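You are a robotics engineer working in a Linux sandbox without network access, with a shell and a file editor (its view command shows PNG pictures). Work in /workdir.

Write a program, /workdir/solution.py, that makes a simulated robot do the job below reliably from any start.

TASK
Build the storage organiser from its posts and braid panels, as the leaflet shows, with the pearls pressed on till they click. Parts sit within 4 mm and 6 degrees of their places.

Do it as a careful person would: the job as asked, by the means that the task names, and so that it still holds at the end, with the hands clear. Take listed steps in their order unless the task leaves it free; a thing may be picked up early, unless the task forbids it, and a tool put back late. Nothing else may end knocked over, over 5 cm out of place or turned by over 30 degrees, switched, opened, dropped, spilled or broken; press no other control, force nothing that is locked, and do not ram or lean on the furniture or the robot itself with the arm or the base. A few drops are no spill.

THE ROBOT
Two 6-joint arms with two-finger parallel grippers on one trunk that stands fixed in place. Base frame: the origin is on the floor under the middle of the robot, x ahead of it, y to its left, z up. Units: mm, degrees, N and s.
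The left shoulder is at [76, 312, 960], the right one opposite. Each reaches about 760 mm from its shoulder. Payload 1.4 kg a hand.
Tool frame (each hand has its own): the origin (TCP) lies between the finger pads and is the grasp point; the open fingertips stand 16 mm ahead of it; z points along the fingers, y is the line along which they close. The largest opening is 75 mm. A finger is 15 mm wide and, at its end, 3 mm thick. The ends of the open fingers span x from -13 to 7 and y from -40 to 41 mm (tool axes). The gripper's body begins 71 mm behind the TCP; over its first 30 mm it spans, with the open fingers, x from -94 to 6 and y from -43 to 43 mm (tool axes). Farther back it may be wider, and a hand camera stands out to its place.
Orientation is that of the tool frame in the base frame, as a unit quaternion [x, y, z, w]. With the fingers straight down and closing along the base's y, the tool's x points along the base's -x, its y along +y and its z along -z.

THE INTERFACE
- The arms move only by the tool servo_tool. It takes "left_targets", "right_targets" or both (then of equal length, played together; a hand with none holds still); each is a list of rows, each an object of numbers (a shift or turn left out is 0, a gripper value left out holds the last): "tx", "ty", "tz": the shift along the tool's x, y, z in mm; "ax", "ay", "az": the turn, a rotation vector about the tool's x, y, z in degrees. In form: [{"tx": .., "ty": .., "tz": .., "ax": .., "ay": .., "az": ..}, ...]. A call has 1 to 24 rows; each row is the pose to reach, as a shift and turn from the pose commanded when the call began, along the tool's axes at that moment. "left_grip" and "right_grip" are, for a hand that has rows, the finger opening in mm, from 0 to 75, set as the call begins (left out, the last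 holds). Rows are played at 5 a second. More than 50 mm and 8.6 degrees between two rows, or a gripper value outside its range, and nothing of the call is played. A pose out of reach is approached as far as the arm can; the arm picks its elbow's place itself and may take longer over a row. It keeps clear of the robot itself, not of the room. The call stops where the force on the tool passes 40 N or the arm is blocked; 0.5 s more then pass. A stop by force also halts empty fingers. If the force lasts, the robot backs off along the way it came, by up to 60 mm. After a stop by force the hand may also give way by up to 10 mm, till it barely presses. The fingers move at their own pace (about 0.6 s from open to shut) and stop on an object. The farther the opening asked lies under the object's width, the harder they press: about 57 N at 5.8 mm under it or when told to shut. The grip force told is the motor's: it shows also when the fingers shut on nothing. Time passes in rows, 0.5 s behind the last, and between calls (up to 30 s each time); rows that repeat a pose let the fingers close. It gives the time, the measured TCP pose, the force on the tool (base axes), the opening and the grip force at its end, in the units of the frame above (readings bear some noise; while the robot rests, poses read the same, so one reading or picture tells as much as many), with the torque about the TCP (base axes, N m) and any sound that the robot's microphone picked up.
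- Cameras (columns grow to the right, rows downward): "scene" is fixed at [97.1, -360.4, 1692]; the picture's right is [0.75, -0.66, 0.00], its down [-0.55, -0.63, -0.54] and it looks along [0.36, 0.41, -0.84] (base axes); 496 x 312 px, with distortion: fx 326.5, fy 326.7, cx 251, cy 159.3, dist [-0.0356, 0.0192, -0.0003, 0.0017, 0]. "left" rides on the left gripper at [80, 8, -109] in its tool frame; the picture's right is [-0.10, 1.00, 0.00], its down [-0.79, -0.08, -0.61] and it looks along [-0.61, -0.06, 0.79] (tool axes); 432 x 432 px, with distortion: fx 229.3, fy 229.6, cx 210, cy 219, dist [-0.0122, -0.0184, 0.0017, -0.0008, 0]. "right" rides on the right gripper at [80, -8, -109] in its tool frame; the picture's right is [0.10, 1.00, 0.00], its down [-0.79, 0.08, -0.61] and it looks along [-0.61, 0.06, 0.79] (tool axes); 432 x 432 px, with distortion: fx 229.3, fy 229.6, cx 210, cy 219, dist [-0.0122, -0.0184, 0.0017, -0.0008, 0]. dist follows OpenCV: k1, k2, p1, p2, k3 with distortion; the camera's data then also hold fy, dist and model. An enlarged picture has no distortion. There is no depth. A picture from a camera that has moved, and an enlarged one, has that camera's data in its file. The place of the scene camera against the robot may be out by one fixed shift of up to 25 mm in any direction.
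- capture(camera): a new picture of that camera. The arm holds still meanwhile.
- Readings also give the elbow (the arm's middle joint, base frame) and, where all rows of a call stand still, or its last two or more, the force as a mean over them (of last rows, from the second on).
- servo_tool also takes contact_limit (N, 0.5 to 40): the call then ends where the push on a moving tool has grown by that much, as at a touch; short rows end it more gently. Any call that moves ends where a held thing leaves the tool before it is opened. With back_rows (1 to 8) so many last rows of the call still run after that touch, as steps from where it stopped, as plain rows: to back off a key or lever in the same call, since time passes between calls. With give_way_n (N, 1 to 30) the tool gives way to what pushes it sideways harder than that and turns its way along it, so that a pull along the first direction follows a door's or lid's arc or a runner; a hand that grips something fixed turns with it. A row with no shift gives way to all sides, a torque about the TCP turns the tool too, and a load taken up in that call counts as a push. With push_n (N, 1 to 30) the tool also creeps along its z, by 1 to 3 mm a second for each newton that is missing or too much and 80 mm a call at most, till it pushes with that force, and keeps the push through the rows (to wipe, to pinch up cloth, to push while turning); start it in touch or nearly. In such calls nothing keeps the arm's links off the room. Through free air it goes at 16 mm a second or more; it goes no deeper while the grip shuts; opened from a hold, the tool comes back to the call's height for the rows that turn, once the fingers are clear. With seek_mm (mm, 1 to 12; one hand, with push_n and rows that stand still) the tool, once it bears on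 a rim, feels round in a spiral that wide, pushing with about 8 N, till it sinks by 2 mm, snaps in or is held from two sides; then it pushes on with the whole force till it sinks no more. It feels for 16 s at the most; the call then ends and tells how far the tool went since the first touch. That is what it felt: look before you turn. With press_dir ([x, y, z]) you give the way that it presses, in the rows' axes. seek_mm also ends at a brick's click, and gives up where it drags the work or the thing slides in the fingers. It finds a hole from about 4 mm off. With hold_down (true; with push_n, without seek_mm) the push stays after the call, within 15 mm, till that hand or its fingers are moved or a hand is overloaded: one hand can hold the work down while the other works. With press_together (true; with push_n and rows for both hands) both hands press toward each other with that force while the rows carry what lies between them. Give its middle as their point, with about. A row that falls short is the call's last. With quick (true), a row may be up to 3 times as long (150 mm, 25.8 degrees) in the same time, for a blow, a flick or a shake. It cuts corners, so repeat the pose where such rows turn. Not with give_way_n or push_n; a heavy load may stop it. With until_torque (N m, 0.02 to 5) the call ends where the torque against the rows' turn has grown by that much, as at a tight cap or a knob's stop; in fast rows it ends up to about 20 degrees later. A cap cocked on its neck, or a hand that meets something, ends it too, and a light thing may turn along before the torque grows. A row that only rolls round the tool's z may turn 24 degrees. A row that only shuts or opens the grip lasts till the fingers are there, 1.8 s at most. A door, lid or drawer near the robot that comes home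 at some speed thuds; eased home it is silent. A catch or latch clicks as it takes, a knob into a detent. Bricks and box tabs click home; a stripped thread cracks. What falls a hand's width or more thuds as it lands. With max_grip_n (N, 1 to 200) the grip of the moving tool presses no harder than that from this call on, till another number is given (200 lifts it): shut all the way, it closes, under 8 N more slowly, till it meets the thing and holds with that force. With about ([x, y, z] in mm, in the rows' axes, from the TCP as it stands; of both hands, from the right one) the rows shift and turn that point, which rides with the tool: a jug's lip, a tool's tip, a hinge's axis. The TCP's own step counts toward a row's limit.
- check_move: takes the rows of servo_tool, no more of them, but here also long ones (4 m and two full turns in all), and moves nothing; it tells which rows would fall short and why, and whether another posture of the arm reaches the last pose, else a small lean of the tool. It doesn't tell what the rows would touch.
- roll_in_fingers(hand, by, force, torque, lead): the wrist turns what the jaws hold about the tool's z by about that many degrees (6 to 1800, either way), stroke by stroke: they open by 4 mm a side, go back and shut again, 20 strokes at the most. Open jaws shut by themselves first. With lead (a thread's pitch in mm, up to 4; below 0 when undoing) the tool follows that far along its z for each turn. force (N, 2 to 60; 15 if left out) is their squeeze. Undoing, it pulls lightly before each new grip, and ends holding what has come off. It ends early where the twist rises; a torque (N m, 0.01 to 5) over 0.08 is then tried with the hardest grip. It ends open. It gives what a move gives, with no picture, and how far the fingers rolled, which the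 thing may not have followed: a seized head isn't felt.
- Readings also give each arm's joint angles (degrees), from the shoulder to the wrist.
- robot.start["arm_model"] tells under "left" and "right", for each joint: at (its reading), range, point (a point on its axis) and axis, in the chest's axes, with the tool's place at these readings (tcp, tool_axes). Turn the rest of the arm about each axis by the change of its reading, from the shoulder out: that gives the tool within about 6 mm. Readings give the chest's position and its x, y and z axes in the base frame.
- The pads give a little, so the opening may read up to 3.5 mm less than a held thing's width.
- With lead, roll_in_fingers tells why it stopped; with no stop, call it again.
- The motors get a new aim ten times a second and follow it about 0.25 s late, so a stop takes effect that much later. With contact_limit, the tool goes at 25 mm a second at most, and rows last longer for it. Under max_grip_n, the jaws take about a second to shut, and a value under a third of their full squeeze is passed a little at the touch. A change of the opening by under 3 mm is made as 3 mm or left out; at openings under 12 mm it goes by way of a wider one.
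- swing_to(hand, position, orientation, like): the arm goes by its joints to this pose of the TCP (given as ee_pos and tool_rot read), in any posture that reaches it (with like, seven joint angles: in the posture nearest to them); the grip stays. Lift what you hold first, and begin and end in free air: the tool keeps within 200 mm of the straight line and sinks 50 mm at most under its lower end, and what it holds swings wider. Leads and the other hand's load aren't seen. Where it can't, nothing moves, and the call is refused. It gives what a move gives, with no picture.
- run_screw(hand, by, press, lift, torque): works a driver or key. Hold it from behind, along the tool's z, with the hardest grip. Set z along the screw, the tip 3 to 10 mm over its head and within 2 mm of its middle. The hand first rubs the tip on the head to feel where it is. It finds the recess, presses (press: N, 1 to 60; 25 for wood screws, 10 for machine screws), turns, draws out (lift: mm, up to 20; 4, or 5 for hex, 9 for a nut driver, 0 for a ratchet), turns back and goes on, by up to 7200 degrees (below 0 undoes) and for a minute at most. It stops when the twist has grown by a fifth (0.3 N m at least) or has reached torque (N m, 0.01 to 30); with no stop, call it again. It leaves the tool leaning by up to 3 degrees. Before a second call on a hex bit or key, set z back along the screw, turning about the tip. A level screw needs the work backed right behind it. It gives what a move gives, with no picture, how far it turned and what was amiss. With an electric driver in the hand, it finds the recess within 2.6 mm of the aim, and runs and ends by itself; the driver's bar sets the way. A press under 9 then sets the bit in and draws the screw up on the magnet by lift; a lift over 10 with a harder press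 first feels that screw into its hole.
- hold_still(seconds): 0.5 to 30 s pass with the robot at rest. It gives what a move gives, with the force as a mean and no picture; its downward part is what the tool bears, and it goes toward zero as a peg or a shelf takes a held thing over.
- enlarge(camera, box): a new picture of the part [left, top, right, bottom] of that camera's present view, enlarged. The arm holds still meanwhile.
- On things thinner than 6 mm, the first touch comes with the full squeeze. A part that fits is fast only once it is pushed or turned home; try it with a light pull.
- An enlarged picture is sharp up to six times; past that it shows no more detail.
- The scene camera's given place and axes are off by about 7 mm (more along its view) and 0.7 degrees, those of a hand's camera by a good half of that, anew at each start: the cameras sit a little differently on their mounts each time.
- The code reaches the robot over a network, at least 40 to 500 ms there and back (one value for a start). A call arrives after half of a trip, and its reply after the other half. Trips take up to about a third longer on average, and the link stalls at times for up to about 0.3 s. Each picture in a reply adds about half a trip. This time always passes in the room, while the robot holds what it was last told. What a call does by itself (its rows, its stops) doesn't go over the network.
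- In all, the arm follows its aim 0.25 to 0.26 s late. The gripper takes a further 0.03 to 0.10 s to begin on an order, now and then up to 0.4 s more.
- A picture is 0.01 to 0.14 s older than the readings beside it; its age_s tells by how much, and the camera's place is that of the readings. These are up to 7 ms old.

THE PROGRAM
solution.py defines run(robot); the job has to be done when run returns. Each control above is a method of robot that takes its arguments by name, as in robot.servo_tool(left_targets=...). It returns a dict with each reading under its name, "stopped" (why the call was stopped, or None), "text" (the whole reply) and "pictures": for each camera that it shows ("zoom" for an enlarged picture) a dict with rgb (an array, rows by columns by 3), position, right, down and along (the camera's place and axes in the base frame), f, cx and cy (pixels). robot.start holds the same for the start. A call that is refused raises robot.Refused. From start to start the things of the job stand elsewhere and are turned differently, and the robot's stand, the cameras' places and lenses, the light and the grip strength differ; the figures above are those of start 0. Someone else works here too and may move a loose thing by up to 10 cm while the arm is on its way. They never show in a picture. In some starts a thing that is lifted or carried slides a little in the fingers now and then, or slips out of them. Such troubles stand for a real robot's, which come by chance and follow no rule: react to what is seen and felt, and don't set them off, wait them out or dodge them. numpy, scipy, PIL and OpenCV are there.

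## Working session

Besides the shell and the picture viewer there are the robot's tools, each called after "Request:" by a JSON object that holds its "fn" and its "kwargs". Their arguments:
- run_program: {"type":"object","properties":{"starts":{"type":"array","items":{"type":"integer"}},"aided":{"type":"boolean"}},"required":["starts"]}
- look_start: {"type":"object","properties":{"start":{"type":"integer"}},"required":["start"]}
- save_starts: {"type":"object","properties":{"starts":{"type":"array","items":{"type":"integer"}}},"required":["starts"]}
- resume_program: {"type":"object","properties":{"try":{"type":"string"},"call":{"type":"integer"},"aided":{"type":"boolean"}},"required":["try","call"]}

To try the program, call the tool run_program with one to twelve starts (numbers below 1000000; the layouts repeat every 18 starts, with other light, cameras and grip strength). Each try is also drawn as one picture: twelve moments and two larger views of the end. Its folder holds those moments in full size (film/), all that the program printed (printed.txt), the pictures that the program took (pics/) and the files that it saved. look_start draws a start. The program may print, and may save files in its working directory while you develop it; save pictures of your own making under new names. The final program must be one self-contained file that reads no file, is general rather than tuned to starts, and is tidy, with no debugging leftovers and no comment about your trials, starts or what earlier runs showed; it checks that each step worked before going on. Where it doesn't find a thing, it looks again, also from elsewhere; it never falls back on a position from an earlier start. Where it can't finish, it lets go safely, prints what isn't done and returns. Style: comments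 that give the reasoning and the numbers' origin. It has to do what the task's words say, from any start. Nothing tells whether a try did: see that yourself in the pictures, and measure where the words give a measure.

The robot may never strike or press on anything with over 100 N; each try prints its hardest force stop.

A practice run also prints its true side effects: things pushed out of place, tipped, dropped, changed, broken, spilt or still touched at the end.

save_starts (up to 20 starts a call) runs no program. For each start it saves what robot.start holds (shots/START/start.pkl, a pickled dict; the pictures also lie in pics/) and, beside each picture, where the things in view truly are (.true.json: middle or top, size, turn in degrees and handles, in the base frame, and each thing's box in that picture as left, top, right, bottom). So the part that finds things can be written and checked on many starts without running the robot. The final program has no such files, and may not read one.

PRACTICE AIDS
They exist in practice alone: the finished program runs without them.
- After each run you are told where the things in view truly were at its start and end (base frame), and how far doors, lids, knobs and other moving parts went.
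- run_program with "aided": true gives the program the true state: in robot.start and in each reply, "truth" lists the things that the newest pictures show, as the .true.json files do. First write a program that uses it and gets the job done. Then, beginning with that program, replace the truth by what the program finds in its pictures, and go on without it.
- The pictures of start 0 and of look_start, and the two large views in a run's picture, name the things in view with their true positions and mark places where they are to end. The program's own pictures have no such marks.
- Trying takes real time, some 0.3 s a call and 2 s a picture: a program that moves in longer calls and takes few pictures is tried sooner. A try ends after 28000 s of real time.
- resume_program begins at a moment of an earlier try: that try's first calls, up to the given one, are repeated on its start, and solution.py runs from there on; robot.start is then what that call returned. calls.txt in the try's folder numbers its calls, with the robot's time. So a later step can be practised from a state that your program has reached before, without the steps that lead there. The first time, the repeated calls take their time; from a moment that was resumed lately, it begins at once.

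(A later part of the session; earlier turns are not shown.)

```bash
cd /workdir; cat src/f_plan.py; cat exp/common.py exp/main.py; cat tmp/lg.sh; cat lib.py
```

```text
# ---------------------------------------------------------------- planning

APPROACH = 42.0      # the hand stops this far before a grasp and looks
SLACK = 6.0          # a plan that is not cheaper by this much is not worth looking for


class Obstacles:
    """The bounding boxes of some bodies, over the table."""

    def __init__(self, bodies):
        self.frames = np.array([inv(b.pose @ pose(b.shape.centre)) for b in bodies])
        self.halves = np.array([b.shape.half for b in bodies])

    def distances(self, points):
        local = points @ self.frames[:, :3, :3].transpose(0, 2, 1) + self.frames[:, None, :3, 3]
        out = np.abs(local) - self.halves[:, None]
        return (np.linalg.norm(np.maximum(out, 0), axis=2) + np.minimum(out.max(2), 0)).min(0)

    def clearance(self, points):
        return min(self.distances(points).min(), points[:, 2].min() - TABLE_Z)

    def hand_gap(self, tools, opening):
        """The least gap round a hand at these poses; its fingertips may come 5 mm nearer the table."""
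        points = hand_points(opening)
        return min(self.clearance(apply(tool, points) + 5 * EZ * (points[:, 2:] > 0)) for tool in tools)


def backed(tool, distance):
    return tool @ pose((0, 0, -distance))


def raised(arm, tool, height):
    """The pose that much higher, drawn toward the shoulder where the arm would not reach it."""
    inward = unit((arm.shoulder - tool[:3, 3]) * (1, 1, 0))
    for pull in np.linspace(0, 1.5 * height, 16):
        higher = shifted(tool, height * EZ + pull * inward)
        if arm.room(higher) > 0:
            break
    return higher


def route(arm, goal, obstacles, points):
    """Up, across by the joints and down again, as low as leaves room; returns the three legs."""
    start, best = arm.pose, (-np.inf, None)

    def clearance(path):
        return min([obstacles.clearance(apply(arm.pose_at(joints), points)) for joints in path], default=99)

    ends = [[arm.straight(tool, raised(arm, tool, h), 20) if h else [] for h in (0, 30, 60, 100, 150)]
            for tool in (start, goal)]
    # A leg is blamed only for coming closer to things than its end has to be.
    needed = [min(clearance([arm.joints_at(tool)]) - 2, 15) for tool in (start, goal)]
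    spare = [[clearance(leg) - need for leg in legs] for legs, need in zip(ends, needed)]
    for i, j in sorted(itertools.product(range(5), repeat=2), key=sum):
        up, down = [arm.joints] + ends[0][i], [arm.joints_at(goal)] + ends[1][j]
        shift = np.linalg.norm(arm.pose_at(up[-1])[:3, 3] - arm.pose_at(down[-1])[:3, 3])
        count = int(max(shift / 30, np.abs(down[-1] - up[-1]).max() / 5)) + 3
        across = [up[-1] + (down[-1] - up[-1]) * (1 - np.cos(t)) / 2 for t in np.linspace(0, np.pi, count)]
        margin = min(spare[0][i], spare[1][j])
        if margin > best[0]:
            margin = min(margin, clearance(across) - min(25, 4 + shift / 8))
        if margin > best[0]:
            best = (margin, (up[1:], across[1:], down[-2::-1]))
        if margin >= 0:
            break
    return best[1]


def is_upright(part):
    return lean_of(part.pose) < 30


class Grasp:
    """A way to take a part: the tool's pose, and the part's pose in the tool's frame once it is held.

    A part turns to suit the fingers, so where the reach is short they may come in askew.
    """

    def __init__(self, part, point, yaw, width, tilt, skew, side, cost):
        lying = not is_upright(part)
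        centre = apply(part.pose, point) + 3 * EZ * lying
        # The fingertips end 16 mm ahead, so a lying part is taken nearer to them.
        self.tool, square_on = (backed(pose(centre, axes), 4 * lying)
                                for axes in (tool_axes(yaw + skew, tilt, side), tool_axes(yaw, tilt)))
        self.held, self.width, self.cost = inv(square_on) @ part.pose, width, cost
        self.skew = abs(skew) + 2 * abs(side)
        self.opening = self.goal = None


def grasps(part):
    """The ways to take a part, the plainest first."""
    frame, upright = part.pose, is_upright(part)
    along = np.degrees(np.arctan2(frame[1, 2], frame[0, 2]))
    tilts, skews, sides = range(-10 if upright else -35, 56 if upright else 46, 5), (0,), (0,)
    if part.shape in (PANEL, DIVIDER):
        holds = [((0, y, part.shape.height - depth), yaw_of(frame) + k, 6, abs(y) / 4 + 14 - depth)
                 for k in (90, -90) for y in (0, -12, 12, -22, 22) for depth in (14, 7)]
        tilts, skews, sides = range(-31, 54, 7), (0, 8, 16, 24), (0, 7, -7)
    elif part.shape is PEARL and upright:
        holds = [((0, 0, 19), yaw, 23, 0) for yaw in range(0, 360, 20)]
    elif part.shape is PEARL:
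        holds = [((0, 0, 16), along + k, 23, 0) for k in (0, 180)] + [((0, 0, 15), along + k, 30, 12) for k in (90, -90)]
        skews = (0, 15)
    elif upright:
        holds = [((0, 0, z), yaw_of(frame) + k, 22, (z - 46) / 2) for k in (0, 90, 180, 270) for z in (46, 55)]
        skews = (0, 12, 24)
    else:
        holds = [((0, 0, z), along + k, 22, 0) for k in (0, 180) for z in (50, 33)]
        skews = (0, 12, 24, 34)
    ways = [(cost + 1.5 * abs(skew) + 3 * abs(side) + abs(tilt - 18) / 3, point, yaw, width, tilt, skew, side)
            for (point, yaw, width, cost), tilt, skew, side
            in itertools.product(holds, tilts, {sign * skew for skew in skews for sign in (1, -1)}, sides)]
    for cost, *way in sorted(ways):
        yield Grasp(part, *way, cost)


def reach_cost(arm, tools):
    room = np.inf
    for tool in tools:
        room = min(room, arm.room(tool))
        if room < 0.5:
            return np.inf
    return 2 * max(0, 9 - room)


def gap_cost(gap):
    return np.inf if gap < -3 else 4 * max(0, 8 - gap) + 8 * max(0, 1 - gap)


def plan(arm, part, goals, obstacles):
    """The cheapest grasp that takes part to one of the goals, or None.

    goals(grasp) yields, for each way of putting it down: what the step needs to know, the tool's
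    poses on the way, and a cost. Costs are points for whatever makes a move less sure.
    """
    best, best_cost = None, np.inf
    for grasp in grasps(part):
        if grasp.cost >= best_cost - SLACK:
            break
        approach = [backed(grasp.tool, distance) for distance in (0, 20, APPROACH)]
        cost = grasp.cost + reach_cost(arm, [grasp.tool, approach[2], shifted(grasp.tool, 16 * EZ)])
        if cost >= best_cost - SLACK:
            continue
        for spare in (22, 14):
            opening = grasp.width + spare + grasp.skew / 2
            extra = gap_cost(obstacles.hand_gap(approach, opening)) + (22 - spare)
            if spare == 22 or extra < least:
                least, grasp.opening = extra, opening
            if least < 8:
                break
        for goal, tools, extra in goals(grasp) if cost + least < best_cost else ():
            total = cost + least + extra
            if total < best_cost:
                total += reach_cost(arm, tools)
            if total < best_cost:
                total += gap_cost(obstacles.hand_gap(tools, grasp.width + 12))
            if total < best_cost:
                best, best_cost, grasp.goal = grasp, total, goal
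    if best:
        best.cost = best_cost
    return best


import pickle, os, time
np.set_printoptions(precision=1,suppress=True,linewidth=200)
LOG=open('log.txt','w'); COUNT=[0,0]
def P(*a): print(*[round(float(x),2) if isinstance(x,(float,np.floating)) else x for x in a],file=LOG,flush=True)
def dbg(pic,bodies,name,others=()):
    scale=1.25
    im=cv2.resize((255*(pic.rgb[...,::-1]/255.)**.7).astype(np.uint8),None,fx=scale,fy=scale,interpolation=cv2.INTER_CUBIC)
    cols=[(0,255,0),(0,0,255),(255,0,255),(255,255,0),(255,0,0)]
    for i,b in enumerate(bodies):
        for u,v in pic.project(apply(b.pose,pic.visible_edges(b,list(bodies)+list(others))[:,:3])):
            cv2.circle(im,(int(round((u+.5)*scale-.5)),int(round((v+.5)*scale-.5))),1,cols[i%5],-1)
    cv2.imwrite(name+'.jpg',im[::-1,::-1])
def _trace(self,what,pic,bodies,*a):
    P('  ',COUNT[0],what,*a)
    for i,p in enumerate(pic or []): dbg(p,bodies,'d%04d%s'%(COUNT[0],'abcdefghij'[i]),[q.hand for q in pic])
Job.trace=_trace
class Counted:
    def __init__(s,r): s.r=r; s.start=r.start; s.Refused=r.Refused
    def __getattr__(s,n):
        f=getattr(s.r,n)
        def g(**k):
            COUNT[0]+=1; r=f(**k)
            odd=[l for l in r['text'].split('\n') if l and not l.startswith(('t:','left','right','chest'))]
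            if odd and n not in ('capture','enlarge'): P('  !',COUNT[0],n,odd,[k for k in r if not k.startswith(('t','left','right','chest','pic','stop'))])
            return r
        return g
def save(job):
    G={id(v):k for k,v in globals().items() if isinstance(v,(Shape,type)) and getattr(v,'__module__','')==Job.__module__}
    class Pk(pickle.Pickler):
        def persistent_id(s,o): return 'robot' if o is job.robot else G.get(id(o))
    with open('state%d.pkl'%COUNT[0],'wb') as f: Pk(f).dump(job)
    P('== saved',COUNT[0],round(time.process_time()),round(time.time()-T0))
def restore(robot,path):
    class Up(pickle.Unpickler):
        def persistent_load(s,k): return robot if k=='robot' else globals()[k]
    COUNT[0]=int(path.split('state')[1][:-4])
    job=Up(open('/workdir/runs/'+path,'rb')).load()
    return job
T0=time.time()
cv2.setNumThreads(1)
RESUME=None
def run(robot):
    job=restore(Counted(robot),RESUME) if RESUME else Job(Counted(robot))
    if RESUME: job.survey=lambda: None
    step=Job.step
    def logged(self):
        if not self.pending:
            s=self.__dict__.pop('survey',None); save(self)
            if s: self.survey=s
        step(self)
    Job.step=logged
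    try: job.build(); print('done',job.setbacks,COUNT[0],round(time.process_time()))
    except (Stuck,Trouble) as e: print('STUCK',e,COUNT[0]); P('STUCK',e)
    P('END',[pl.kind for pl in job.places if not pl.part])
#!/bin/bash
# compact log view: lg.sh run start from to
awk -v a=${3:-0} -v b=${4:-99999} '{n=($1=="!")?$2:$1} n+0>=a && n+0<=b && $1!="=="' runs/$1_start$2/log.txt | tr -s ' ' | sed 's/\[ /[/g; s/np.float64//g' | cut -c1-${W:-190}
import glob as _g, pickle, json
for _f in sorted(_g.glob('/workdir/src/[a-y]_*.py')): exec(compile(open(_f).read(),_f,'exec'))
from mont import mont
np.set_printoptions(precision=2,suppress=True,linewidth=200)
def load(path,side,cal,opening=75):
    d=json.load(open(path[:-4]+'.json')); d['rgb']=cv2.imread(path)[...,::-1].copy(); return mk(d,side,cal,opening)
def mk(d,side,cal,opening=75):
    p=Picture(d); p.side=side; p.hand=Body(hand_shape(opening),np.eye(4)); return cal.place(p)
def draw(pic,bodies,scale=1.5,gamma=0.75,others=(),pts=None):
    im=cv2.resize((255*(pic.rgb[...,::-1]/255.)**gamma).astype(np.uint8),None,fx=scale,fy=scale,interpolation=cv2.INTER_CUBIC)
    cols=[(0,255,0),(0,0,255),(255,0,255),(255,255,0),(255,0,0)]
    sets=[pic.project(apply(b.pose,pic.visible_edges(b,list(bodies)+list(others))[:,:3])) for b in bodies]+([pic.project(np.array(pts))] if pts is not None else [])
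    for i,uv in enumerate(sets):
        for u,v in uv:
            if abs(u)<5000 and abs(v)<5000: cv2.circle(im,(int(round((u+.5)*scale-.5)),int(round((v+.5)*scale-.5))),1,cols[i%5],-1)
    return im[::-1,::-1].copy()
def restore(path):
    class Up(pickle.Unpickler):
        def persistent_load(s,k): return None if k=='robot' else globals()[k]
    return Up(open('/workdir/runs/'+path,'rb')).load()
STARTS=(1,3,4,7,8,9,13,15)
def views(s): return pickle.load(open('/workdir/runs/021_start%d/views.pkl'%s,'rb'))
def truth(s):
    out={}
    for f in _g.glob('/workdir/shots/%d/**/*.true.json'%s,recursive=True):
        d=json.load(open(f))
        for t in (d if isinstance(d,list) else d.get('things',d.get('truth'))): out[json.dumps(t['centre'])]=t
    return list(out.values())
class FakeRobot:
    class Refused(Exception): pass
    def __init__(s,st): s.start=pickle.load(open('/workdir/shots/%d/start.pkl'%st,'rb'))
    def swing_to(s,**k): return s.start|{'stopped':None}
def dump(job,path):
    G={id(v):k for k,v in globals().items() if isinstance(v,(Shape,type))}
    class Pk(pickle.Pickler):
        def persistent_id(s,o): return 'robot' if o is job.robot else G.get(id(o))
    Pk(open('/workdir/runs/'+path,'wb')).dump(job)
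def surveyed(s):
    job=restore('021_start%d/job.pkl'%s); V=views(s)
    return job,[mk(r,sd,job.calibration) for sd,t,r in V if t=='whole'],[mk(r,sd,job.calibration) for sd,t,r in V if t=='zoom']
Job.trace=lambda *a: None
```

```bash
cd /workdir; sed -n 1,360p src/h_job.py
```

```text
# ---------------------------------------------------------------- the job


class Place:
    """Where a part belongs, in the base's frame; it fits there at every multiple of period."""

    def __init__(self, kind, x, y, z, yaw, period):
        self.kind, self.frame, self.period, self.part = kind, flat(x, y, z, yaw), period, None


def leaflet():
    """The leaflet's steps in their order. Within a step the order is free."""
    half = PITCH / 2
    return [[Place("light post" if y else "dark post", x, y, 0, 0, 90) for x in (half, -half) for y in (-PITCH, 0, PITCH)],
            [Place("red panel", x, y, 0, 0, 180) for x in (half, -half) for y in (half, -half)],
            [Place("green panel", 0, y, 0, 90, 180) for y in (PITCH, -PITCH)],
            [Place("divider", 0, 0, 0, 90, 180)],
            [Place("pearl", x, y, POST_HEIGHT, 0, 15) for x in (half, -half) for y in (-PITCH, PITCH)]]


# Survey views of the left arm: the camera's place and what it looks at, both from the base's
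# middle, and a swivel and lean that exercise the wrist. The right arm's are their mirror image.
VIEWS = [((-250, 230, 310), (0, 0), 0, 0), ((-90, 300, 290), (0, 60), 0, 8), ((-260, -10, 260), (0, 60), 10, -8),
         ((-130, 110, 330), (0, 60), -25, 0), ((-270, 140, 215), (0, 40), 0, 10), ((-330, 260, 330), (-110, 250), 0, 0),
         ((-250, 430, 300), (-60, 240), 0, 0), ((-240, 100, 300), (-40, 290), 0, 0),
         ((-130, 280, 310), (60, 290), 0, 0), ((-110, 450, 280), (70, 270), 0, 0)]
WORK_SPOT = np.array([365.0, 20])    # with the base here, both arms reach its places with a hand that leans little


class Stuck(Exception):
    """The job cannot go on."""


class Job:
    def __init__(self, robot):
        self.robot, self.calibration = robot, Calibration()
        self.left, self.right = (Arm(robot, self.calibration, side) for side in (1, -1))
        self.steps = leaflet()
        self.places = [place for step in self.steps for place in step]
        self.base = self.board = None
        self.fixtures, self.loose = [], []
        self.slide_to = None      # where the base has yet to be slid to
        self.pending = None       # the step that ends the carrying of a held part
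        self.focus = None         # where the work is going on
        self.setbacks = 0

    # ---- what is where

    def built(self):
        return [place.part for place in self.places if place.part]

    def bodies(self, *without):
        return [b for b in [self.base, *self.fixtures, *self.loose, *self.built()] if b not in without]

    def move_base(self, frame):
        """The base takes along what is built on it."""
        for part in self.built():
            part.pose = frame @ inv(self.base.pose) @ part.pose
        self.base.pose = frame

    def other(self, arm):
        return self.right if arm is self.left else self.left

    def obstacles(self, arm, *without):
        return Obstacles(self.bodies(*without) + [Body(shape, self.other(arm).pose) for shape in HAND_BOXES])

    def view_from(self, arm, tool):
        try:
            arm.swing(arm.joints_at(tool))
        except self.robot.Refused:
            return None
        arm.note(self.robot.hold_still(seconds=0.7))
        return arm.look()

    def calibrate(self):
        """Finds the base and looks at it from many sides, which shows each arm's errors."""
        calibration, pictures, close = self.calibration, [], []
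        for arm in (self.left, self.right):
            own, mirror = [], np.array([1, arm.side, 1])
            for x, y, tilt in [(362, 100, 20), (330, 0, 10), (400, 200, 25), (420, 50, 30)]:
                picture = self.view_from(arm, pose((x, y * arm.side, 985), tool_axes(0, tilt)))
                if picture:
                    own.append(picture)
                    if sight_plate(calibration, picture, BASE, spot_plate(picture, BASE, (-6, -3, 0, 3, 6)), 18):
                        break
            else:
                raise Trouble("the base is not to be found")
            for index, (eye, target, swivel, lean) in enumerate(VIEWS):
                if index < 4:
                    calibration.solve()
                middle = calibration.plate(BASE)[:3, 3]
                picture = self.view_from(arm, aimed(arm, middle + mirror * eye, middle + mirror * (*target, 0),
                                                    swivel * arm.side, lean * arm.side))
                if picture:
                    own.append(picture)
                    sight_plate(calibration, picture, BASE, calibration.plate(BASE), 18)
                    if index >= 5:
                        close += [arm.look(frame=[left, 0, left + 216, 216]) for left in (0, 216)]
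            arm.swing(arm.joints_at(arm.home))
            calibration.find_mount(own)
            pictures += own
        calibration.solve(2)
        pictures = [calibration.place(picture) for picture in pictures]
        # The spare block is a second landmark, right among the loose parts.
        for picture in pictures:
            if BLOCK in calibration.plates:
                break
            if picture.side > 0:
                sight_plate(calibration, picture, BLOCK, spot_plate(picture, BLOCK, (0,)), 12)
        if BLOCK in calibration.plates:
            calibration.sightings.pop()
            for picture in pictures:
                sight_plate(calibration, picture, BLOCK, calibration.plate(BLOCK), 6)
            calibration.solve(2)
            self.fixtures.append(Body(BLOCK, calibration.plate(BLOCK)))
        self.base = Body(BASE, calibration.plate(BASE))
        return [[calibration.place(picture) for picture in group] for group in (pictures, close)]

    def survey(self):
        whole, close = self.calibrate()
        base = self.base.pose
        board = outline(whole, BOARD, [flat(*base[:2, 3], BOARD_Z, yaw_of(base) + yaw) for yaw in (0, -3, 3)], grid(100, 10))
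        if not board:
            raise Stuck("the work board is not to be found")
        # The leaflet leans back by 30 degrees on a low foot, somewhere behind the board.
        easel = outline(whole, LEAFLET, [board.pose @ flat(275, 0, -3, yaw) @ pose(rot=turn((0, 30, 0)))
                                         for yaw in range(-18, 19, 6)], grid(70, 10, second_reach=220))
        self.board = board
        self.fixtures += [board, easel] if easel else [board]
        self.find(whole + close, apply(board.pose, grid(280, 4, second_reach=480) + 40 * EX))
        self.slide_to = self.work_pose()

    def missing(self):
        """The kinds of the parts whose whereabouts are not known."""
        kinds = [place.kind for place in self.places if not place.part]
        for part in self.loose + [arm.held for arm in (self.left, self.right) if arm.held]:
            kinds.remove(part.kind)
        return kinds

    def find(self, pictures, area):
        plates = [body for body in self.bodies() if body.shape in (BOARD, BASE, BLOCK)]
        parts, stands = detect(pictures, self.missing(), area, plates, self.bodies(self.board))
        self.loose += parts
        self.fixtures += stands
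        self.trace("found", None, [], [(p.kind, apply(p.pose, p.shape.centre).round().tolist(), int(lean_of(p.pose))) for p in parts], self.missing())

    def look_round(self, centre):
        """Looks at a spot from four sides, forgets the parts that have gone from there, and seeks the missing ones."""
        centre = np.r_[centre[:2], BOARD_Z]
        arm = min((self.left, self.right), key=lambda arm: np.linalg.norm(centre - arm.shoulder))
        self.park(self.other(arm))
        back, pictures = unit((arm.shoulder - centre) * (1, 1, 0)), []
        for azimuth, distance, height in ((-55, 170, 250), (0, 190, 240), (55, 170, 250), (0, 60, 290)):
            self.go(arm, aimed(arm, centre + distance * turn((0, 0, azimuth)) @ back + height * EZ, centre), 75)
            pictures += [arm.look(), arm.look(centre, 250)]
        for part in list(self.loose):
            middle, before = apply(part.pose, part.shape.centre), part.pose
            clear = clearest(pictures, middle, self.bodies(part))
            if np.linalg.norm(middle - centre) < 160 and len(clear) > 3:
                if settle(clear, part, self.bodies(part)) < 0.45:
                    self.trace("gone", clear[:2], [part], part.kind, middle)
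                    self.loose.remove(part)
                part.pose = before
        self.find(pictures, centre + grid(220, 4))

    def search_table(self):
        for y, x in itertools.product((300, 60, -180, -380), (-90, 130)):
            if self.missing():
                self.look_round(apply(self.board.pose, (x, y, 0)))
        if self.missing():
            raise Stuck("not to be found: " + ", ".join(self.missing()))

    # ---- carrying

    def go(self, arm, tool, opening=None, without=()):
        """Travels to a pose, with the hand and what it holds clear of everything known."""
        points = hand_points(max(arm.width, opening or 0))
        if arm.held:
            points = np.r_[points, apply(arm.grasp, arm.held.shape.skin())]
        up, across, down = route(arm, tool, self.obstacles(arm, *without), points)
        if up:
            arm.follow(up)
        if not arm.in_step:
            arm.swing(arm.joints)
        arm.follow(across, rest=1 if down else 3, grip=opening)
        if down:
            arm.follow(down, rest=2)

    def park(self, arm):
        if np.linalg.norm(arm.pose[:3, 3] - arm.home[:3, 3]) > 30:
            self.go(arm, arm.home)

    def refind(self, arm, part, reach):
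        """Looks closely at a part that is about to be taken; someone may have moved it."""
        middle, before = apply(part.pose, part.shape.centre), part.pose
        picture = arm.look(middle, 2 * np.linalg.norm(part.shape.half) + 2 * reach + 10)
        share, count = locate([picture], part, reach, self.bodies(part), (-8, 0, 8) if reach > 5 else (0,))
        self.trace("refind", [picture], [part], share, count, six_of(inv(before) @ part.pose))
        if share < 0.5 or count < 20:
            part.pose = before
            raise Trouble("the %s is not where it was" % part.kind)

    def take(self, arm, part, grasp):
        middle = part.shape.centre
        offset = grasp.tool[:3, 3] - apply(part.pose, middle)
        self.focus = apply(part.pose, middle)
        self.go(arm, backed(grasp.tool, APPROACH), grasp.opening)
        before = part.pose
        self.refind(arm, part, 9 if part.shape in (PANEL, DIVIDER) else 15)
        swivel = 0 if part.shape is PEARL and is_upright(part) else turn_of(part.pose[:3, :3] @ before[:3, :3].T)[2]
        tool = flat(*apply(part.pose, middle), swivel) @ pose(offset, grasp.tool[:3, :3])
        arm.line(tool, 10, rest=2)
        reached = arm.pose
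        arm.fingers(0, max_grip_n=8 if grasp.skew else 200)
        self.loose.remove(part)
        arm.held, arm.grasp = part, pose((inv(reached) @ tool)[:3, 3] * (1, 0, 1)) @ grasp.held
        arm.line(raised(arm, reached, 25), 8)
        if grasp.skew:
            arm.fingers(0, max_grip_n=200)
        self.trace("took", None, [], part.kind, arm.width, six_of(inv(tool) @ reached))
        if abs(arm.width - grasp.width + 1) > 3.5:
            raise Trouble("the fingers did not get the %s" % part.kind)

    def release(self, arm, spare=16):
        """Takes the strain off the wrist, so that the hand stays put, and lets go."""
        relaxed = np.r_[arm.command[:3], arm.joints[3:]]
        arm.play([relaxed] * 2)
        part, arm.held = arm.held, None
        part.pose = arm.pose @ arm.grasp
        arm.fingers(min(75, arm.width + spare))
        return part

    def inspect(self, arm, point, size, reach, watched=False):
        """Measures the held part against the base and its posts, all in the same pictures.

        The base is then put where this posture sees it. If watched, the other hand looks too.
        """
        pictures = [a.look(point, size) for a in (arm, self.other(arm))[:1 + watched]]
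        hands, part, before = [picture.hand for picture in pictures], arm.held, self.base.pose
        posts = [place for place in self.steps[0] if place.part]
        landmarks = [self.base] + [place.part for place in posts]
        others = self.built() + hands
        if part:
            part.pose = hands[0].pose @ arm.grasp
            others.append(part)
        shift = best_shift(pictures[:1], landmarks, across_sight(pictures[0], point, reach, 1), 1, others)[0]
        self.move_base(shifted(before, shift))
        fit = Fit(pictures, others)
        fit.tie(self.base, [4, 4, 2, 0.25, 0.25, 1], flat(*before[:2, 3], BASE_Z, yaw_of(before)))
        for place in posts:
            quarters = round(yaw_of(inv(self.base.pose) @ place.part.pose) / 90)
            fit.tie(place.part, [0.4, 0.4, 0.2, 1, 1, 3], place.frame @ flat(0, 0, 0, 90 * quarters), to=self.base)
        if watched:
            fit.tie(hands[1], [3, 3, 2, 0.3, 0.3, 0.3], shown=False)
            shift = best_shift(pictures[1:], landmarks, across_sight(pictures[1], point, 10, 1), 1, others)[0]
            hands[1].pose = shifted(hands[1].pose, -shift)
        if part:
            # The pads leave a part free to slide and turn in their own plane only.
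            fit.solve((2, 1.2))
            turns = np.arange(-1, 1.1, 0.25) * 1.5 * reach if watched else [0]
            search(pictures, part, [hands[0].pose @ pose(rot=turn((0, a, 0))) @ arm.grasp for a in sorted(turns, key=abs)],
                   grid(reach, 1, *hands[0].pose[:3, [0, 2]].T), 1, others)
            fit.tie(part, [2.5, 0.7, 2.5, 0.7, 2, 0.7], to=hands[0], axes=inv(arm.grasp))
        fit.solve((2, 1.3, 0.8, 0.6))
        if part:
            arm.grasp = inv(hands[0].pose) @ part.pose
        for place in self.places[len(self.steps[0]):]:
            if place.part:
                place.part.pose = self.base.pose @ place.frame
        self.trace("inspect", pictures, fit.shown, [np.round(v, 2).tolist() for v in fit.support.values()], six_of(inv(before) @ self.base.pose))
        return fit.support

    def drag(self, arm, hole, goal):
        """Slides the base to goal by the gripped post, which stands in a hole."""
        start, grip = self.base.pose, inv(self.base.pose) @ arm.pose
        shift = goal[:3, 3] - start[:3, 3]
        # The base slides at about 5 N, which the soft joints must be led by.
        lead = arm.bias(hole, 3 * unit(shift) - 1.5 * EZ)
        path = arm.straight(arm.pose, goal @ grip, 5)
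        for first in range(0, len(path), 4):
            leg = path[first:first + 4]
            arm.play([joints + lead for joints in leg] + [leg[-1] + lead])
            lead = np.clip(lead + 0.5 * (leg[-1] - arm.joints), -12, 12)
        arm.play([arm.joints + share * (arm.command - arm.joints) for share in (0.6, 0.3, 0, 0)])
        moved = arm.pose @ inv(grip)
        self.move_base(flat(*moved[:2, 3], BASE_Z, yaw_of(moved)))

    # ---- posts

    def post_entry(self, arm, hole):
        """A post leans toward the arm, so that one corner of its tenon drops into the hole first.

        Returns that corner's signs, and the post's pose by the corner's shift and the lean.
        """
        toward = apply(inv(hole), arm.shoulder)
        signs = np.array([np.sign(toward[0]) or 1, np.sign(toward[1]) or 1, 0])

        def leaned(inside, depth, lean):
            return (hole @ pose(signs * (TENON - inside) - depth * EZ, turn(lean * np.cross(EZ, signs)))
                    @ pose(TENON_LENGTH * EZ - signs * TENON))
        return signs, leaned

    def post_goals(self, arm, places):
        def goals(grasp):
            for place, yaw in itertools.product(places, range(0, 360, 90)):
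                hole = self.base.pose @ place.frame @ flat(0, 0, 0, yaw)
                poses = [hole, self.post_entry(arm, hole)[1](2, 0, 9), shifted(hole, 35 * EZ)]
                yield (place, yaw), [p @ inv(grasp.held) for p in poses], 2 * places.index(place)
        return goals

    def insert_post(self, arm, place, yaw):
        frame = place.frame @ flat(0, 0, 0, yaw)
        signs, leaned = self.post_entry(arm, self.base.pose @ frame)
        corner = signs * TENON - TENON_LENGTH * EZ
        self.go(arm, leaned(2, -16, 9) @ inv(arm.grasp))
        for attempt in range(5):
            for gap in (7, 4):
                if attempt == 0 or gap == 4:
                    arm.poise(leaned(2, 0, 9) @ inv(arm.grasp), apply(arm.grasp, [corner]), gap, 2.5)
                    self.inspect(arm, apply(self.base.pose @ frame, (0, 0, 8)), *((220, 7) if gap > 4 else (70, 2)))
                    hole = self.base.pose @ frame
                    leaned = self.post_entry(arm, hole)[1]
            contact, tip = leaned(2, 0, 9) @ inv(arm.grasp), apply(arm.grasp, [corner])
            if np.abs(arm.misses(contact, tip)[0, :2]).max() > 1:
                arm.poise(contact, tip, 3, 1)

            def depth():
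                return -apply(inv(hole) @ arm.pose, tip[0])[2]

            def commands(poses, extra):
                return [arm.joints_at(p @ inv(arm.grasp)) + extra for p in poses]

            # The corner goes in; a push of 1 N draws it to the hole's corner, and the post is set upright.
            miss = arm.misses(contact, tip)
            push = arm.bias(hole[:3, 3], hole[:3, :3] @ signs)
            down = arm.command + arm.dip(hole[:3, 3], 2.5 - depth())
            aside = np.r_[down[:3], arm.joints[3:] + push[3:]]
            arm.play([down] * 3 + [aside] * 3 + [aside + arm.dip(hole[:3, 3], 2)] * 3)
            d1 = depth()
            arm.play(commands([leaned(0, 4 + 3 * t, 9 * (1 - t)) for t in (0.2, 0.4, 0.6, 0.8, 1, 1)], push))
            d2 = depth()
            if depth() > 3.2:
                arm.play(commands([leaned(0, d, 0) for d in (9, 12, 15, 15.5, 15.5)], arm.bias(hole[:3, 3], -4 * EZ) * (0, 0, 0, 1, 1, 1)))
            self.trace("post", None, [], miss, d1, d2, depth(), arm.force)
            if depth() > 10:
                return self.fitted(arm, place, yaw)
            arm.line(leaned(0, -12, 0) @ inv(arm.grasp), 6)
        raise Trouble("the post does not go into its hole")

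    def fitted(self, arm, place, yaw):
        """Lets go of a part that is home and draws the hand away."""
        part = self.release(arm)
        part.pose = self.base.pose @ place.frame @ flat(0, 0, 0, yaw)
        place.part = part
        arm.line(backed(arm.pose, APPROACH), 12)

    # ---- panels

    def post_near(self, point):
        return min((place.part for place in self.steps[0] if place.part),
```

```bash
cd /workdir; sed -n 361,700p src/h_job.py
```

```text
                   key=lambda post: np.linalg.norm(post.pose[:3, 3] - point))

    def mouth(self, place):
        """Where a panel's foot meets the grooves of its two posts, which have some play."""
        frame, ends = self.base.pose @ place.frame, []
        for sign in (-1, 1):
            post = self.post_near(apply(frame, (0, sign * PITCH / 2, 0))).pose
            inward = min(np.r_[post[:3, :2].T, -post[:3, :2].T], key=lambda axis: sign * axis @ frame[:3, 1])
            ends.append(apply(post, POST_HEIGHT * EZ) + (CORE + 1) * inward)
        along = ends[1] - ends[0]
        return flat(*np.mean(ends, 0), np.degrees(np.arctan2(-along[0], along[1])))

    def panel_goals(self, places):
        def goals(grasp):
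            for place, yaw in itertools.product(places, (0, 180)):
                tool = self.base.pose @ place.frame @ flat(0, 0, 0, yaw) @ inv(grasp.held)
                yield (place, yaw), [shifted(tool, height * EZ) for height in (0, 40, POST_HEIGHT + 22)], 0
        return goals

    def watch(self, arm, grasp):
        """A hand's own camera sees a panel edge on, so the other hand's looks at its face."""
        place, yaw = grasp.goal
        frame = self.base.pose @ place.frame @ flat(0, 0, 0, yaw)
        hand = [Body(shape, shifted(frame @ inv(grasp.held), height * EZ)) for shape in HAND_BOXES for height in (0, 50, 100)]
        if np.linalg.norm(arm.pose[:2, 3] - frame[:2, 3]) < 220:
            self.go(arm, backed(grasp.tool, APPROACH), grasp.opening)
        other = self.other(arm)
        self.go(other, viewpoint(other, apply(frame, POST_HEIGHT * EZ), frame[:3, 0], Obstacles(self.bodies() + hand)), 75)

    def insert_panel(self, arm, place, yaw):
        """The grooves catch a panel from about 1.5 mm off, so it is set over them to 0.6 mm."""
        ends = np.array([(0, -PANEL_HALF, 0), (0, PANEL_HALF, 0)])

        def tool(height):
            return shifted(self.mouth(place), height * EZ) @ flat(0, 0, 0, yaw) @ inv(arm.grasp)

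        def heights():
            return apply(inv(self.mouth(place)) @ arm.pose @ arm.grasp, ends)[:, 2]

        def look(reach):
            return self.inspect(arm, apply(self.mouth(place), 8 * EZ), 150, reach, watched=True)

        self.go(arm, tool(22))
        look(9)
        for attempt in range(6):
            arm.poise(tool(0), apply(arm.grasp, ends), 6, 1)
            look(3)
            if np.abs(arm.misses(tool(0), apply(arm.grasp, ends))[:, :2]).max() > 0.6:
                arm.poise(tool(0), apply(arm.grasp, ends), 6, 0.6)
            miss = arm.misses(tool(0), apply(arm.grasp, ends))
            arm.play([arm.command + arm.dip(self.mouth(place)[:3, 3], heights().min() + 3.5)] * 3)
            h1 = heights()
            if heights().max() < -0.5:
                arm.line(tool(-8), 2, rest=1)
                h2 = heights()
                look(3)
                self.trace("panel", None, [], miss[:, :2].ravel(), h1, h2, heights())
                if heights().max() < -4:
                    break
            self.trace("panel failed", None, [], miss[:, :2].ravel(), h1)
            arm.line(shifted(arm.pose, (14 - heights().min()) * EZ), 5)
        else:
            raise Trouble("the %s does not go into its grooves" % place.kind)
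        arm.line(tool(-POST_HEIGHT - 1.5), 7, rest=2)
        self.trace("panel home", None, [], heights(), arm.force)
        self.fitted(arm, place, yaw)

    # ---- pearls

    def pearl_goals(self, places):
        def goals(grasp):
            # A steep hand would have to press with its soft wrist.
            if -grasp.held[2, 2] > np.cos(np.radians(38)):
                for place, yaw in itertools.product(places, range(0, 360, 30)):
                    tool = self.base.pose @ place.frame @ flat(0, 0, 0, yaw) @ inv(grasp.held)
                    lever = tool[:2, :3] @ (TOOL_OFFSET, 0, TOOL_LENGTH + WRIST_LINK)
                    yield (place, yaw), [tool, shifted(tool, 30 * EZ)], np.hypot(*lever) / 10 + 3 * places.index(place)
        return goals

    def press_pearl(self, arm, place, yaw):
        """The socket finds the stud from about 2.5 mm off, and clicks on under 10 to 20 N."""
        post = self.post_near(apply(self.base.pose, place.frame[:3, 3]))

        def seat(height):
            return apply(post.pose, (POST_HEIGHT + height) * EZ)

        def tool(height):
            return flat(*seat(height), yaw_of(self.base.pose) + yaw) @ inv(arm.grasp)

        def height():
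            return apply(inv(post.pose) @ arm.pose, arm.grasp[:3, 3])[2] - POST_HEIGHT

        self.go(arm, tool(25))
        self.inspect(arm, seat(10), 200, 8)
        arm.heard = ""
        for attempt in range(6):
            arm.poise(tool(STUD_HEIGHT), [arm.grasp[:3, 3]], 5, 1.5)
            self.inspect(arm, seat(10), 90, 2.5)
            if np.abs(arm.misses(tool(STUD_HEIGHT), [arm.grasp[:3, 3]])[0, :2]).max() > 0.9:
                arm.poise(tool(STUD_HEIGHT), [arm.grasp[:3, 3]], 5, 0.9)
            self.trace("pearl over", None, [], arm.misses(tool(STUD_HEIGHT), [arm.grasp[:3, 3]])[0], height())
            arm.play([arm.command + arm.dip(seat(0), height() - 4.5)] * 3)
            arm.line(tool(0), 2, rest=1)
            self.trace("pearl down", None, [], height(), arm.force)
            for force in (9, 15, 21, 28, 36) if height() < 4 else ():
                # The wrist is led by a little less, as its friction helps it hold.
                arm.play([arm.joints_at(tool(0)) + arm.bias(seat(0), -force * EZ) * (1, 1, 1, 0.8, 0.8, 0.8)] * 4)
                self.trace("press", None, [], force, height(), arm.force, arm.heard)
                if "snap" in arm.heard:
                    arm.play([arm.joints_at(tool(0))] * 3)
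                    return self.fitted(arm, place, yaw)
            arm.line(tool(22), 5)
        raise Trouble("the pearl does not click on")

    # ---- setting parts aside

    def free_spots(self, arm, part):
        """A few places on the board with room round them, at a handy distance from the shoulder."""
        spots = apply(self.board.pose, grid(135, 15, second_reach=405))
        room = Obstacles(self.bodies(part, self.board) + self.way()).distances(spots + 5 * EZ)
        room -= np.hypot(*part.shape.half[:2]) if is_upright(part) else part.shape.half[2]
        cost = np.abs(np.hypot(*(spots[:, :2] - arm.shoulder[:2]).T) - 380) / 10 + np.maximum(60 - room, 0) / 2
        cost[room < 12] = np.inf
        chosen = []
        while len(chosen) < 5 and cost.min() < np.inf:
            chosen.append((spots[cost.argmin()], cost.min()))
            cost[np.linalg.norm(spots - chosen[-1][0], axis=1) < 55] = np.inf
        return chosen

    def standing_goals(self, arm, part):
        """A pearl rights itself from a lean of 30 degrees; up to 14 are used."""
        spots = self.free_spots(arm, part)

        def goals(grasp):
            closing = grasp.held[1, :3]
            for lean in (0, 7, -7, 14, -14):
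                frame = pose(COLLAR_RADIUS * np.sin(np.radians(abs(lean))) * EZ, turn(lean * closing))
                if abs(closing[2]) < 0.2 and (frame @ inv(grasp.held))[2, 2] < -0.55:
                    for (spot, cost), yaw in itertools.product(spots, range(0, 360, 30)):
                        rest = flat(*spot, yaw)
                        tool = rest @ frame @ inv(grasp.held)
                        yield (rest @ frame, rest), [tool, backed(tool, 35)], cost + abs(lean)
        return goals

    def handy_goals(self, arm, part):
        """The part rests as it did, but nearer. If it lies, then so that a hand that leans back can take it."""
        obstacles, middle, rests = Obstacles(self.bodies(part)), apply(part.pose, part.shape.centre), []
        start = shifted(part.pose, (np.abs(part.pose[2, :3]) @ part.shape.half) * EZ - middle)
        for (spot, cost), yaw in itertools.product(self.free_spots(arm, part), range(0, 360, 20)):
            rest = flat(*spot, yaw) @ start
            if not is_upright(part):
                tool = pose(apply(rest, 0.65 * part.shape.height * EZ),
                            tool_axes(np.degrees(np.arctan2(rest[1, 2], rest[0, 2])), -35))
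                tools = [backed(tool, distance) for distance in (6, APPROACH)]
                cost += reach_cost(arm, tools) + gap_cost(obstacles.hand_gap(tools, 40))
            if cost < np.inf:
                rests.append((rest, cost))

        def goals(grasp):
            for rest, cost in rests:
                tool = rest @ inv(grasp.held)
                yield (rest, rest), [tool, backed(tool, 35)], cost
        return goals

    def set_down(self, arm, goal, rest):
        tool = goal @ inv(arm.grasp)
        self.go(arm, shifted(tool, 20 * EZ))
        arm.line(shifted(tool, -2.5 * EZ), 4, rest=2)
        self.trace("set", None, [], six_of(inv(tool) @ arm.pose), arm.force)
        part = self.release(arm, 24)
        part.pose = shifted(rest, (part.pose[:3, 3] - goal[:3, 3]) * (1, 1, 0))
        self.loose.append(part)
        arm.line(backed(arm.pose, APPROACH), 10)

    # ---- bringing the base within reach

    def work_pose(self):
        """The pose nearest to WORK_SPOT that the base can slide to, staying on the board and off the fixtures."""
        fixtures = Obstacles([body for body in self.fixtures if body is not self.board])
        rim = grid(BASE.half[0], 10, second_reach=BASE.half[1])

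        def free(shift):
            end = apply(self.base.pose, rim) + shift
            # The corner posts, on which the pearls are pressed, stay over the board.
            return ((np.abs(apply(inv(self.board.pose), end)[:, :2]) < BOARD.half[:2] + 6).all()
                    and all(fixtures.distances(end - share * shift - 8 * EZ).min() > 10 for share in (0, 0.25, 0.5, 0.75)))

        def cost(shift):
            return np.linalg.norm((self.base.pose[:2, 3] + shift[:2] - WORK_SPOT) * (1, 0.7)) + 0.2 * abs(shift[1])

        shift = next(filter(free, sorted(grid(200, 5, second_reach=35), key=cost)), np.zeros(3))
        return shifted(self.base.pose, shift) if cost(np.zeros(3)) > cost(shift) + 35 else None

    def way(self):
        """The room that the base still has to pass through."""
        if self.slide_to is None:
            return []
        shift = self.slide_to[:3, 3] - self.base.pose[:3, 3]
        return [Body(BASE, shifted(self.base.pose, share * shift)) for share in (0, 0.5, 1)]

    def slide_base(self, post):
        """Takes hold of a post that stands in the base, and draws the base along by it."""
        shift = self.slide_to[:3, 3] - self.base.pose[:3, 3]

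        def goals(grasp):
            yield (), [shifted(grasp.tool, shift)], 10 * grasp.skew
        plans = [(arm, plan(arm, post, goals, Obstacles(self.bodies(post)))) for arm in (self.left, self.right)]
        arm, grasp = min(plans, key=lambda entry: entry[1].cost + 10 * (entry[0] is self.right) if entry[1] else np.inf)
        if grasp:
            self.park(self.other(arm))
            self.go(arm, backed(grasp.tool, APPROACH), grasp.opening)
            self.inspect(arm, post.pose[:3, 3], 220, 8)
            arm.line(post.pose @ inv(grasp.held), 10, rest=2)
            arm.fingers(0, max_grip_n=200)
            self.drag(arm, post.pose[:3, 3], shifted(self.base.pose, shift))
            arm.fingers(grasp.opening)
            arm.line(backed(arm.pose, APPROACH), 12)
            self.inspect(arm, post.pose[:3, 3], 260, 20)
        self.slide_to = None

    # ---- what to do next

    def move_for(self, part, places, clearing):
        """The most direct way on for a part that is not too chancy, as cost, arm, grasp and last step."""
        def ways(arm):
            if part.shape in (PANEL, DIVIDER):
                yield self.panel_goals(places), self.insert_panel, 0
                return
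            if part.shape is not PEARL:
                yield self.post_goals(arm, places), self.insert_post, 0
            elif places and is_upright(part):
                yield self.pearl_goals(places), self.press_pearl, 0
            elif clearing or not is_upright(part):
                yield self.standing_goals(arm, part), self.set_down, 0
            # Other parts go first, as that may make room, but a lying post needs the base still bare.
            yield self.handy_goals(arm, part), self.set_down, 60 * (part.shape is PEARL or is_upright(part))

        arms = sorted((self.left, self.right), key=lambda arm: np.linalg.norm(part.pose[:3, 3] - arm.shoulder))
        arms = [arm for arm in arms if np.linalg.norm(part.pose[:2, 3] - arm.shoulder[:2]) < 740]
        best = (np.inf,)
        for options in zip(*map(ways, arms)):
            for arm, (goals, finish, extra) in zip(arms, options):
                grasp = plan(arm, part, goals, Obstacles(self.bodies(part)))
                if grasp and grasp.cost + extra < best[0]:
                    best = (grasp.cost + extra, arm, grasp, finish)
                if best[0] < 85 + 20 * part.moves:
                    return best
        return best

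    def advance(self, parts, places, clearing=False):
        """Takes one of the parts to one of the places, or else a step on its way there."""
        def urgency(part):
            # Parts that lie or stand far off need a steep hand, for which there is more room early on.
            return -min(np.linalg.norm(part.pose[:3, 3] - arm.shoulder) for arm in (self.left, self.right)) \
                - 300 * (is_upright(part) == (part.shape is PEARL))

        best = (np.inf,)
        for part in sorted(parts, key=urgency):
            move = self.move_for(part, [place for place in places if place.kind == part.kind], clearing)
            if move[0] < best[0]:
                best = (*move, part)
            if best[0] < 62:
                break
        if best[0] == np.inf or best[-1].moves > 4:
            raise Stuck("no grasp takes the %s on" % parts[0].kind)
        cost, arm, grasp, finish, part = best
        self.trace("PLAN", None, [], part.kind, apply(part.pose, part.shape.centre).round(), int(lean_of(part.pose)), arm.name, finish.__name__, "cost %d tilt %d skew %d" % (cost, lean_of(grasp.tool @ pose(rot=turn((180, 0, 0)))), grasp.skew), grasp.goal[0].frame[:2, 3] if finish != self.set_down else grasp.goal[1][:2, 3].round())
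        if finish == self.insert_panel:
            self.watch(arm, grasp)
        else:
            self.park(self.other(arm))
        self.take(arm, part, grasp)
        part.moves += 1
        self.pending = functools.partial(finish, arm, *grasp.goal)

    def open_places(self):
        """The empty places of the first step that is not complete."""
        return next(filter(None, ([place for place in step if not place.part] for step in self.steps)), [])

    def step(self):
        places = self.open_places()
        if self.pending:
            self.pending()
            self.pending = None
        elif self.missing():
            self.search_table()
        elif self.slide_to is not None:
            anchor = min(self.steps[0], key=lambda place: np.hypot(*place.frame[:2, 3]) + place.frame[0, 3] / 9)
            way = Obstacles(self.way())
            blocking = [part for part in self.loose if part.shape not in (PANEL, DIVIDER)
                        and way.distances(apply(part.pose, part.shape.skin())).min() < 14]
            if not anchor.part:
                parts = [part for part in self.loose if part.kind == anchor.kind]
                self.advance([part for part in parts if part in blocking]
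                             or [part for part in parts if is_upright(part)] or parts, [anchor])
            elif blocking:
                self.advance(blocking, places, clearing=True)
            else:
                self.slide_base(anchor.part)
        else:
            self.advance([part for part in self.loose if any(part.kind == place.kind for place in places)], places)

    def recover(self):
        """After a mishap: a part still in the fingers is kept; otherwise the place is looked over anew."""
        for arm in (self.left, self.right):
            if arm.held and self.pending and arm.width > 3 and self.setbacks % 3:
                arm.line(raised(arm, arm.pose, 25), 8)
                return
        for arm in (self.left, self.right):
            if arm.held or arm.width < 28:
                if arm.held and self.pending:
                    self.focus = arm.pose[:3, 3]
                arm.held = None
                arm.fingers(arm.width + 25)
                arm.line(backed(arm.pose, APPROACH), 10)
        self.pending = None
        if self.focus is not None:
            self.look_round(self.focus)

    def build(self):
        self.survey()
        while self.open_places():
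            try:
                self.step()
            except Trouble as trouble:
                self.setbacks += 1
                self.trace("TROUBLE", None, [], trouble)
                if self.setbacks > 12:
                    raise Stuck(str(trouble))
                self.recover()
        for arm in (self.left, self.right):
            self.park(arm)
```

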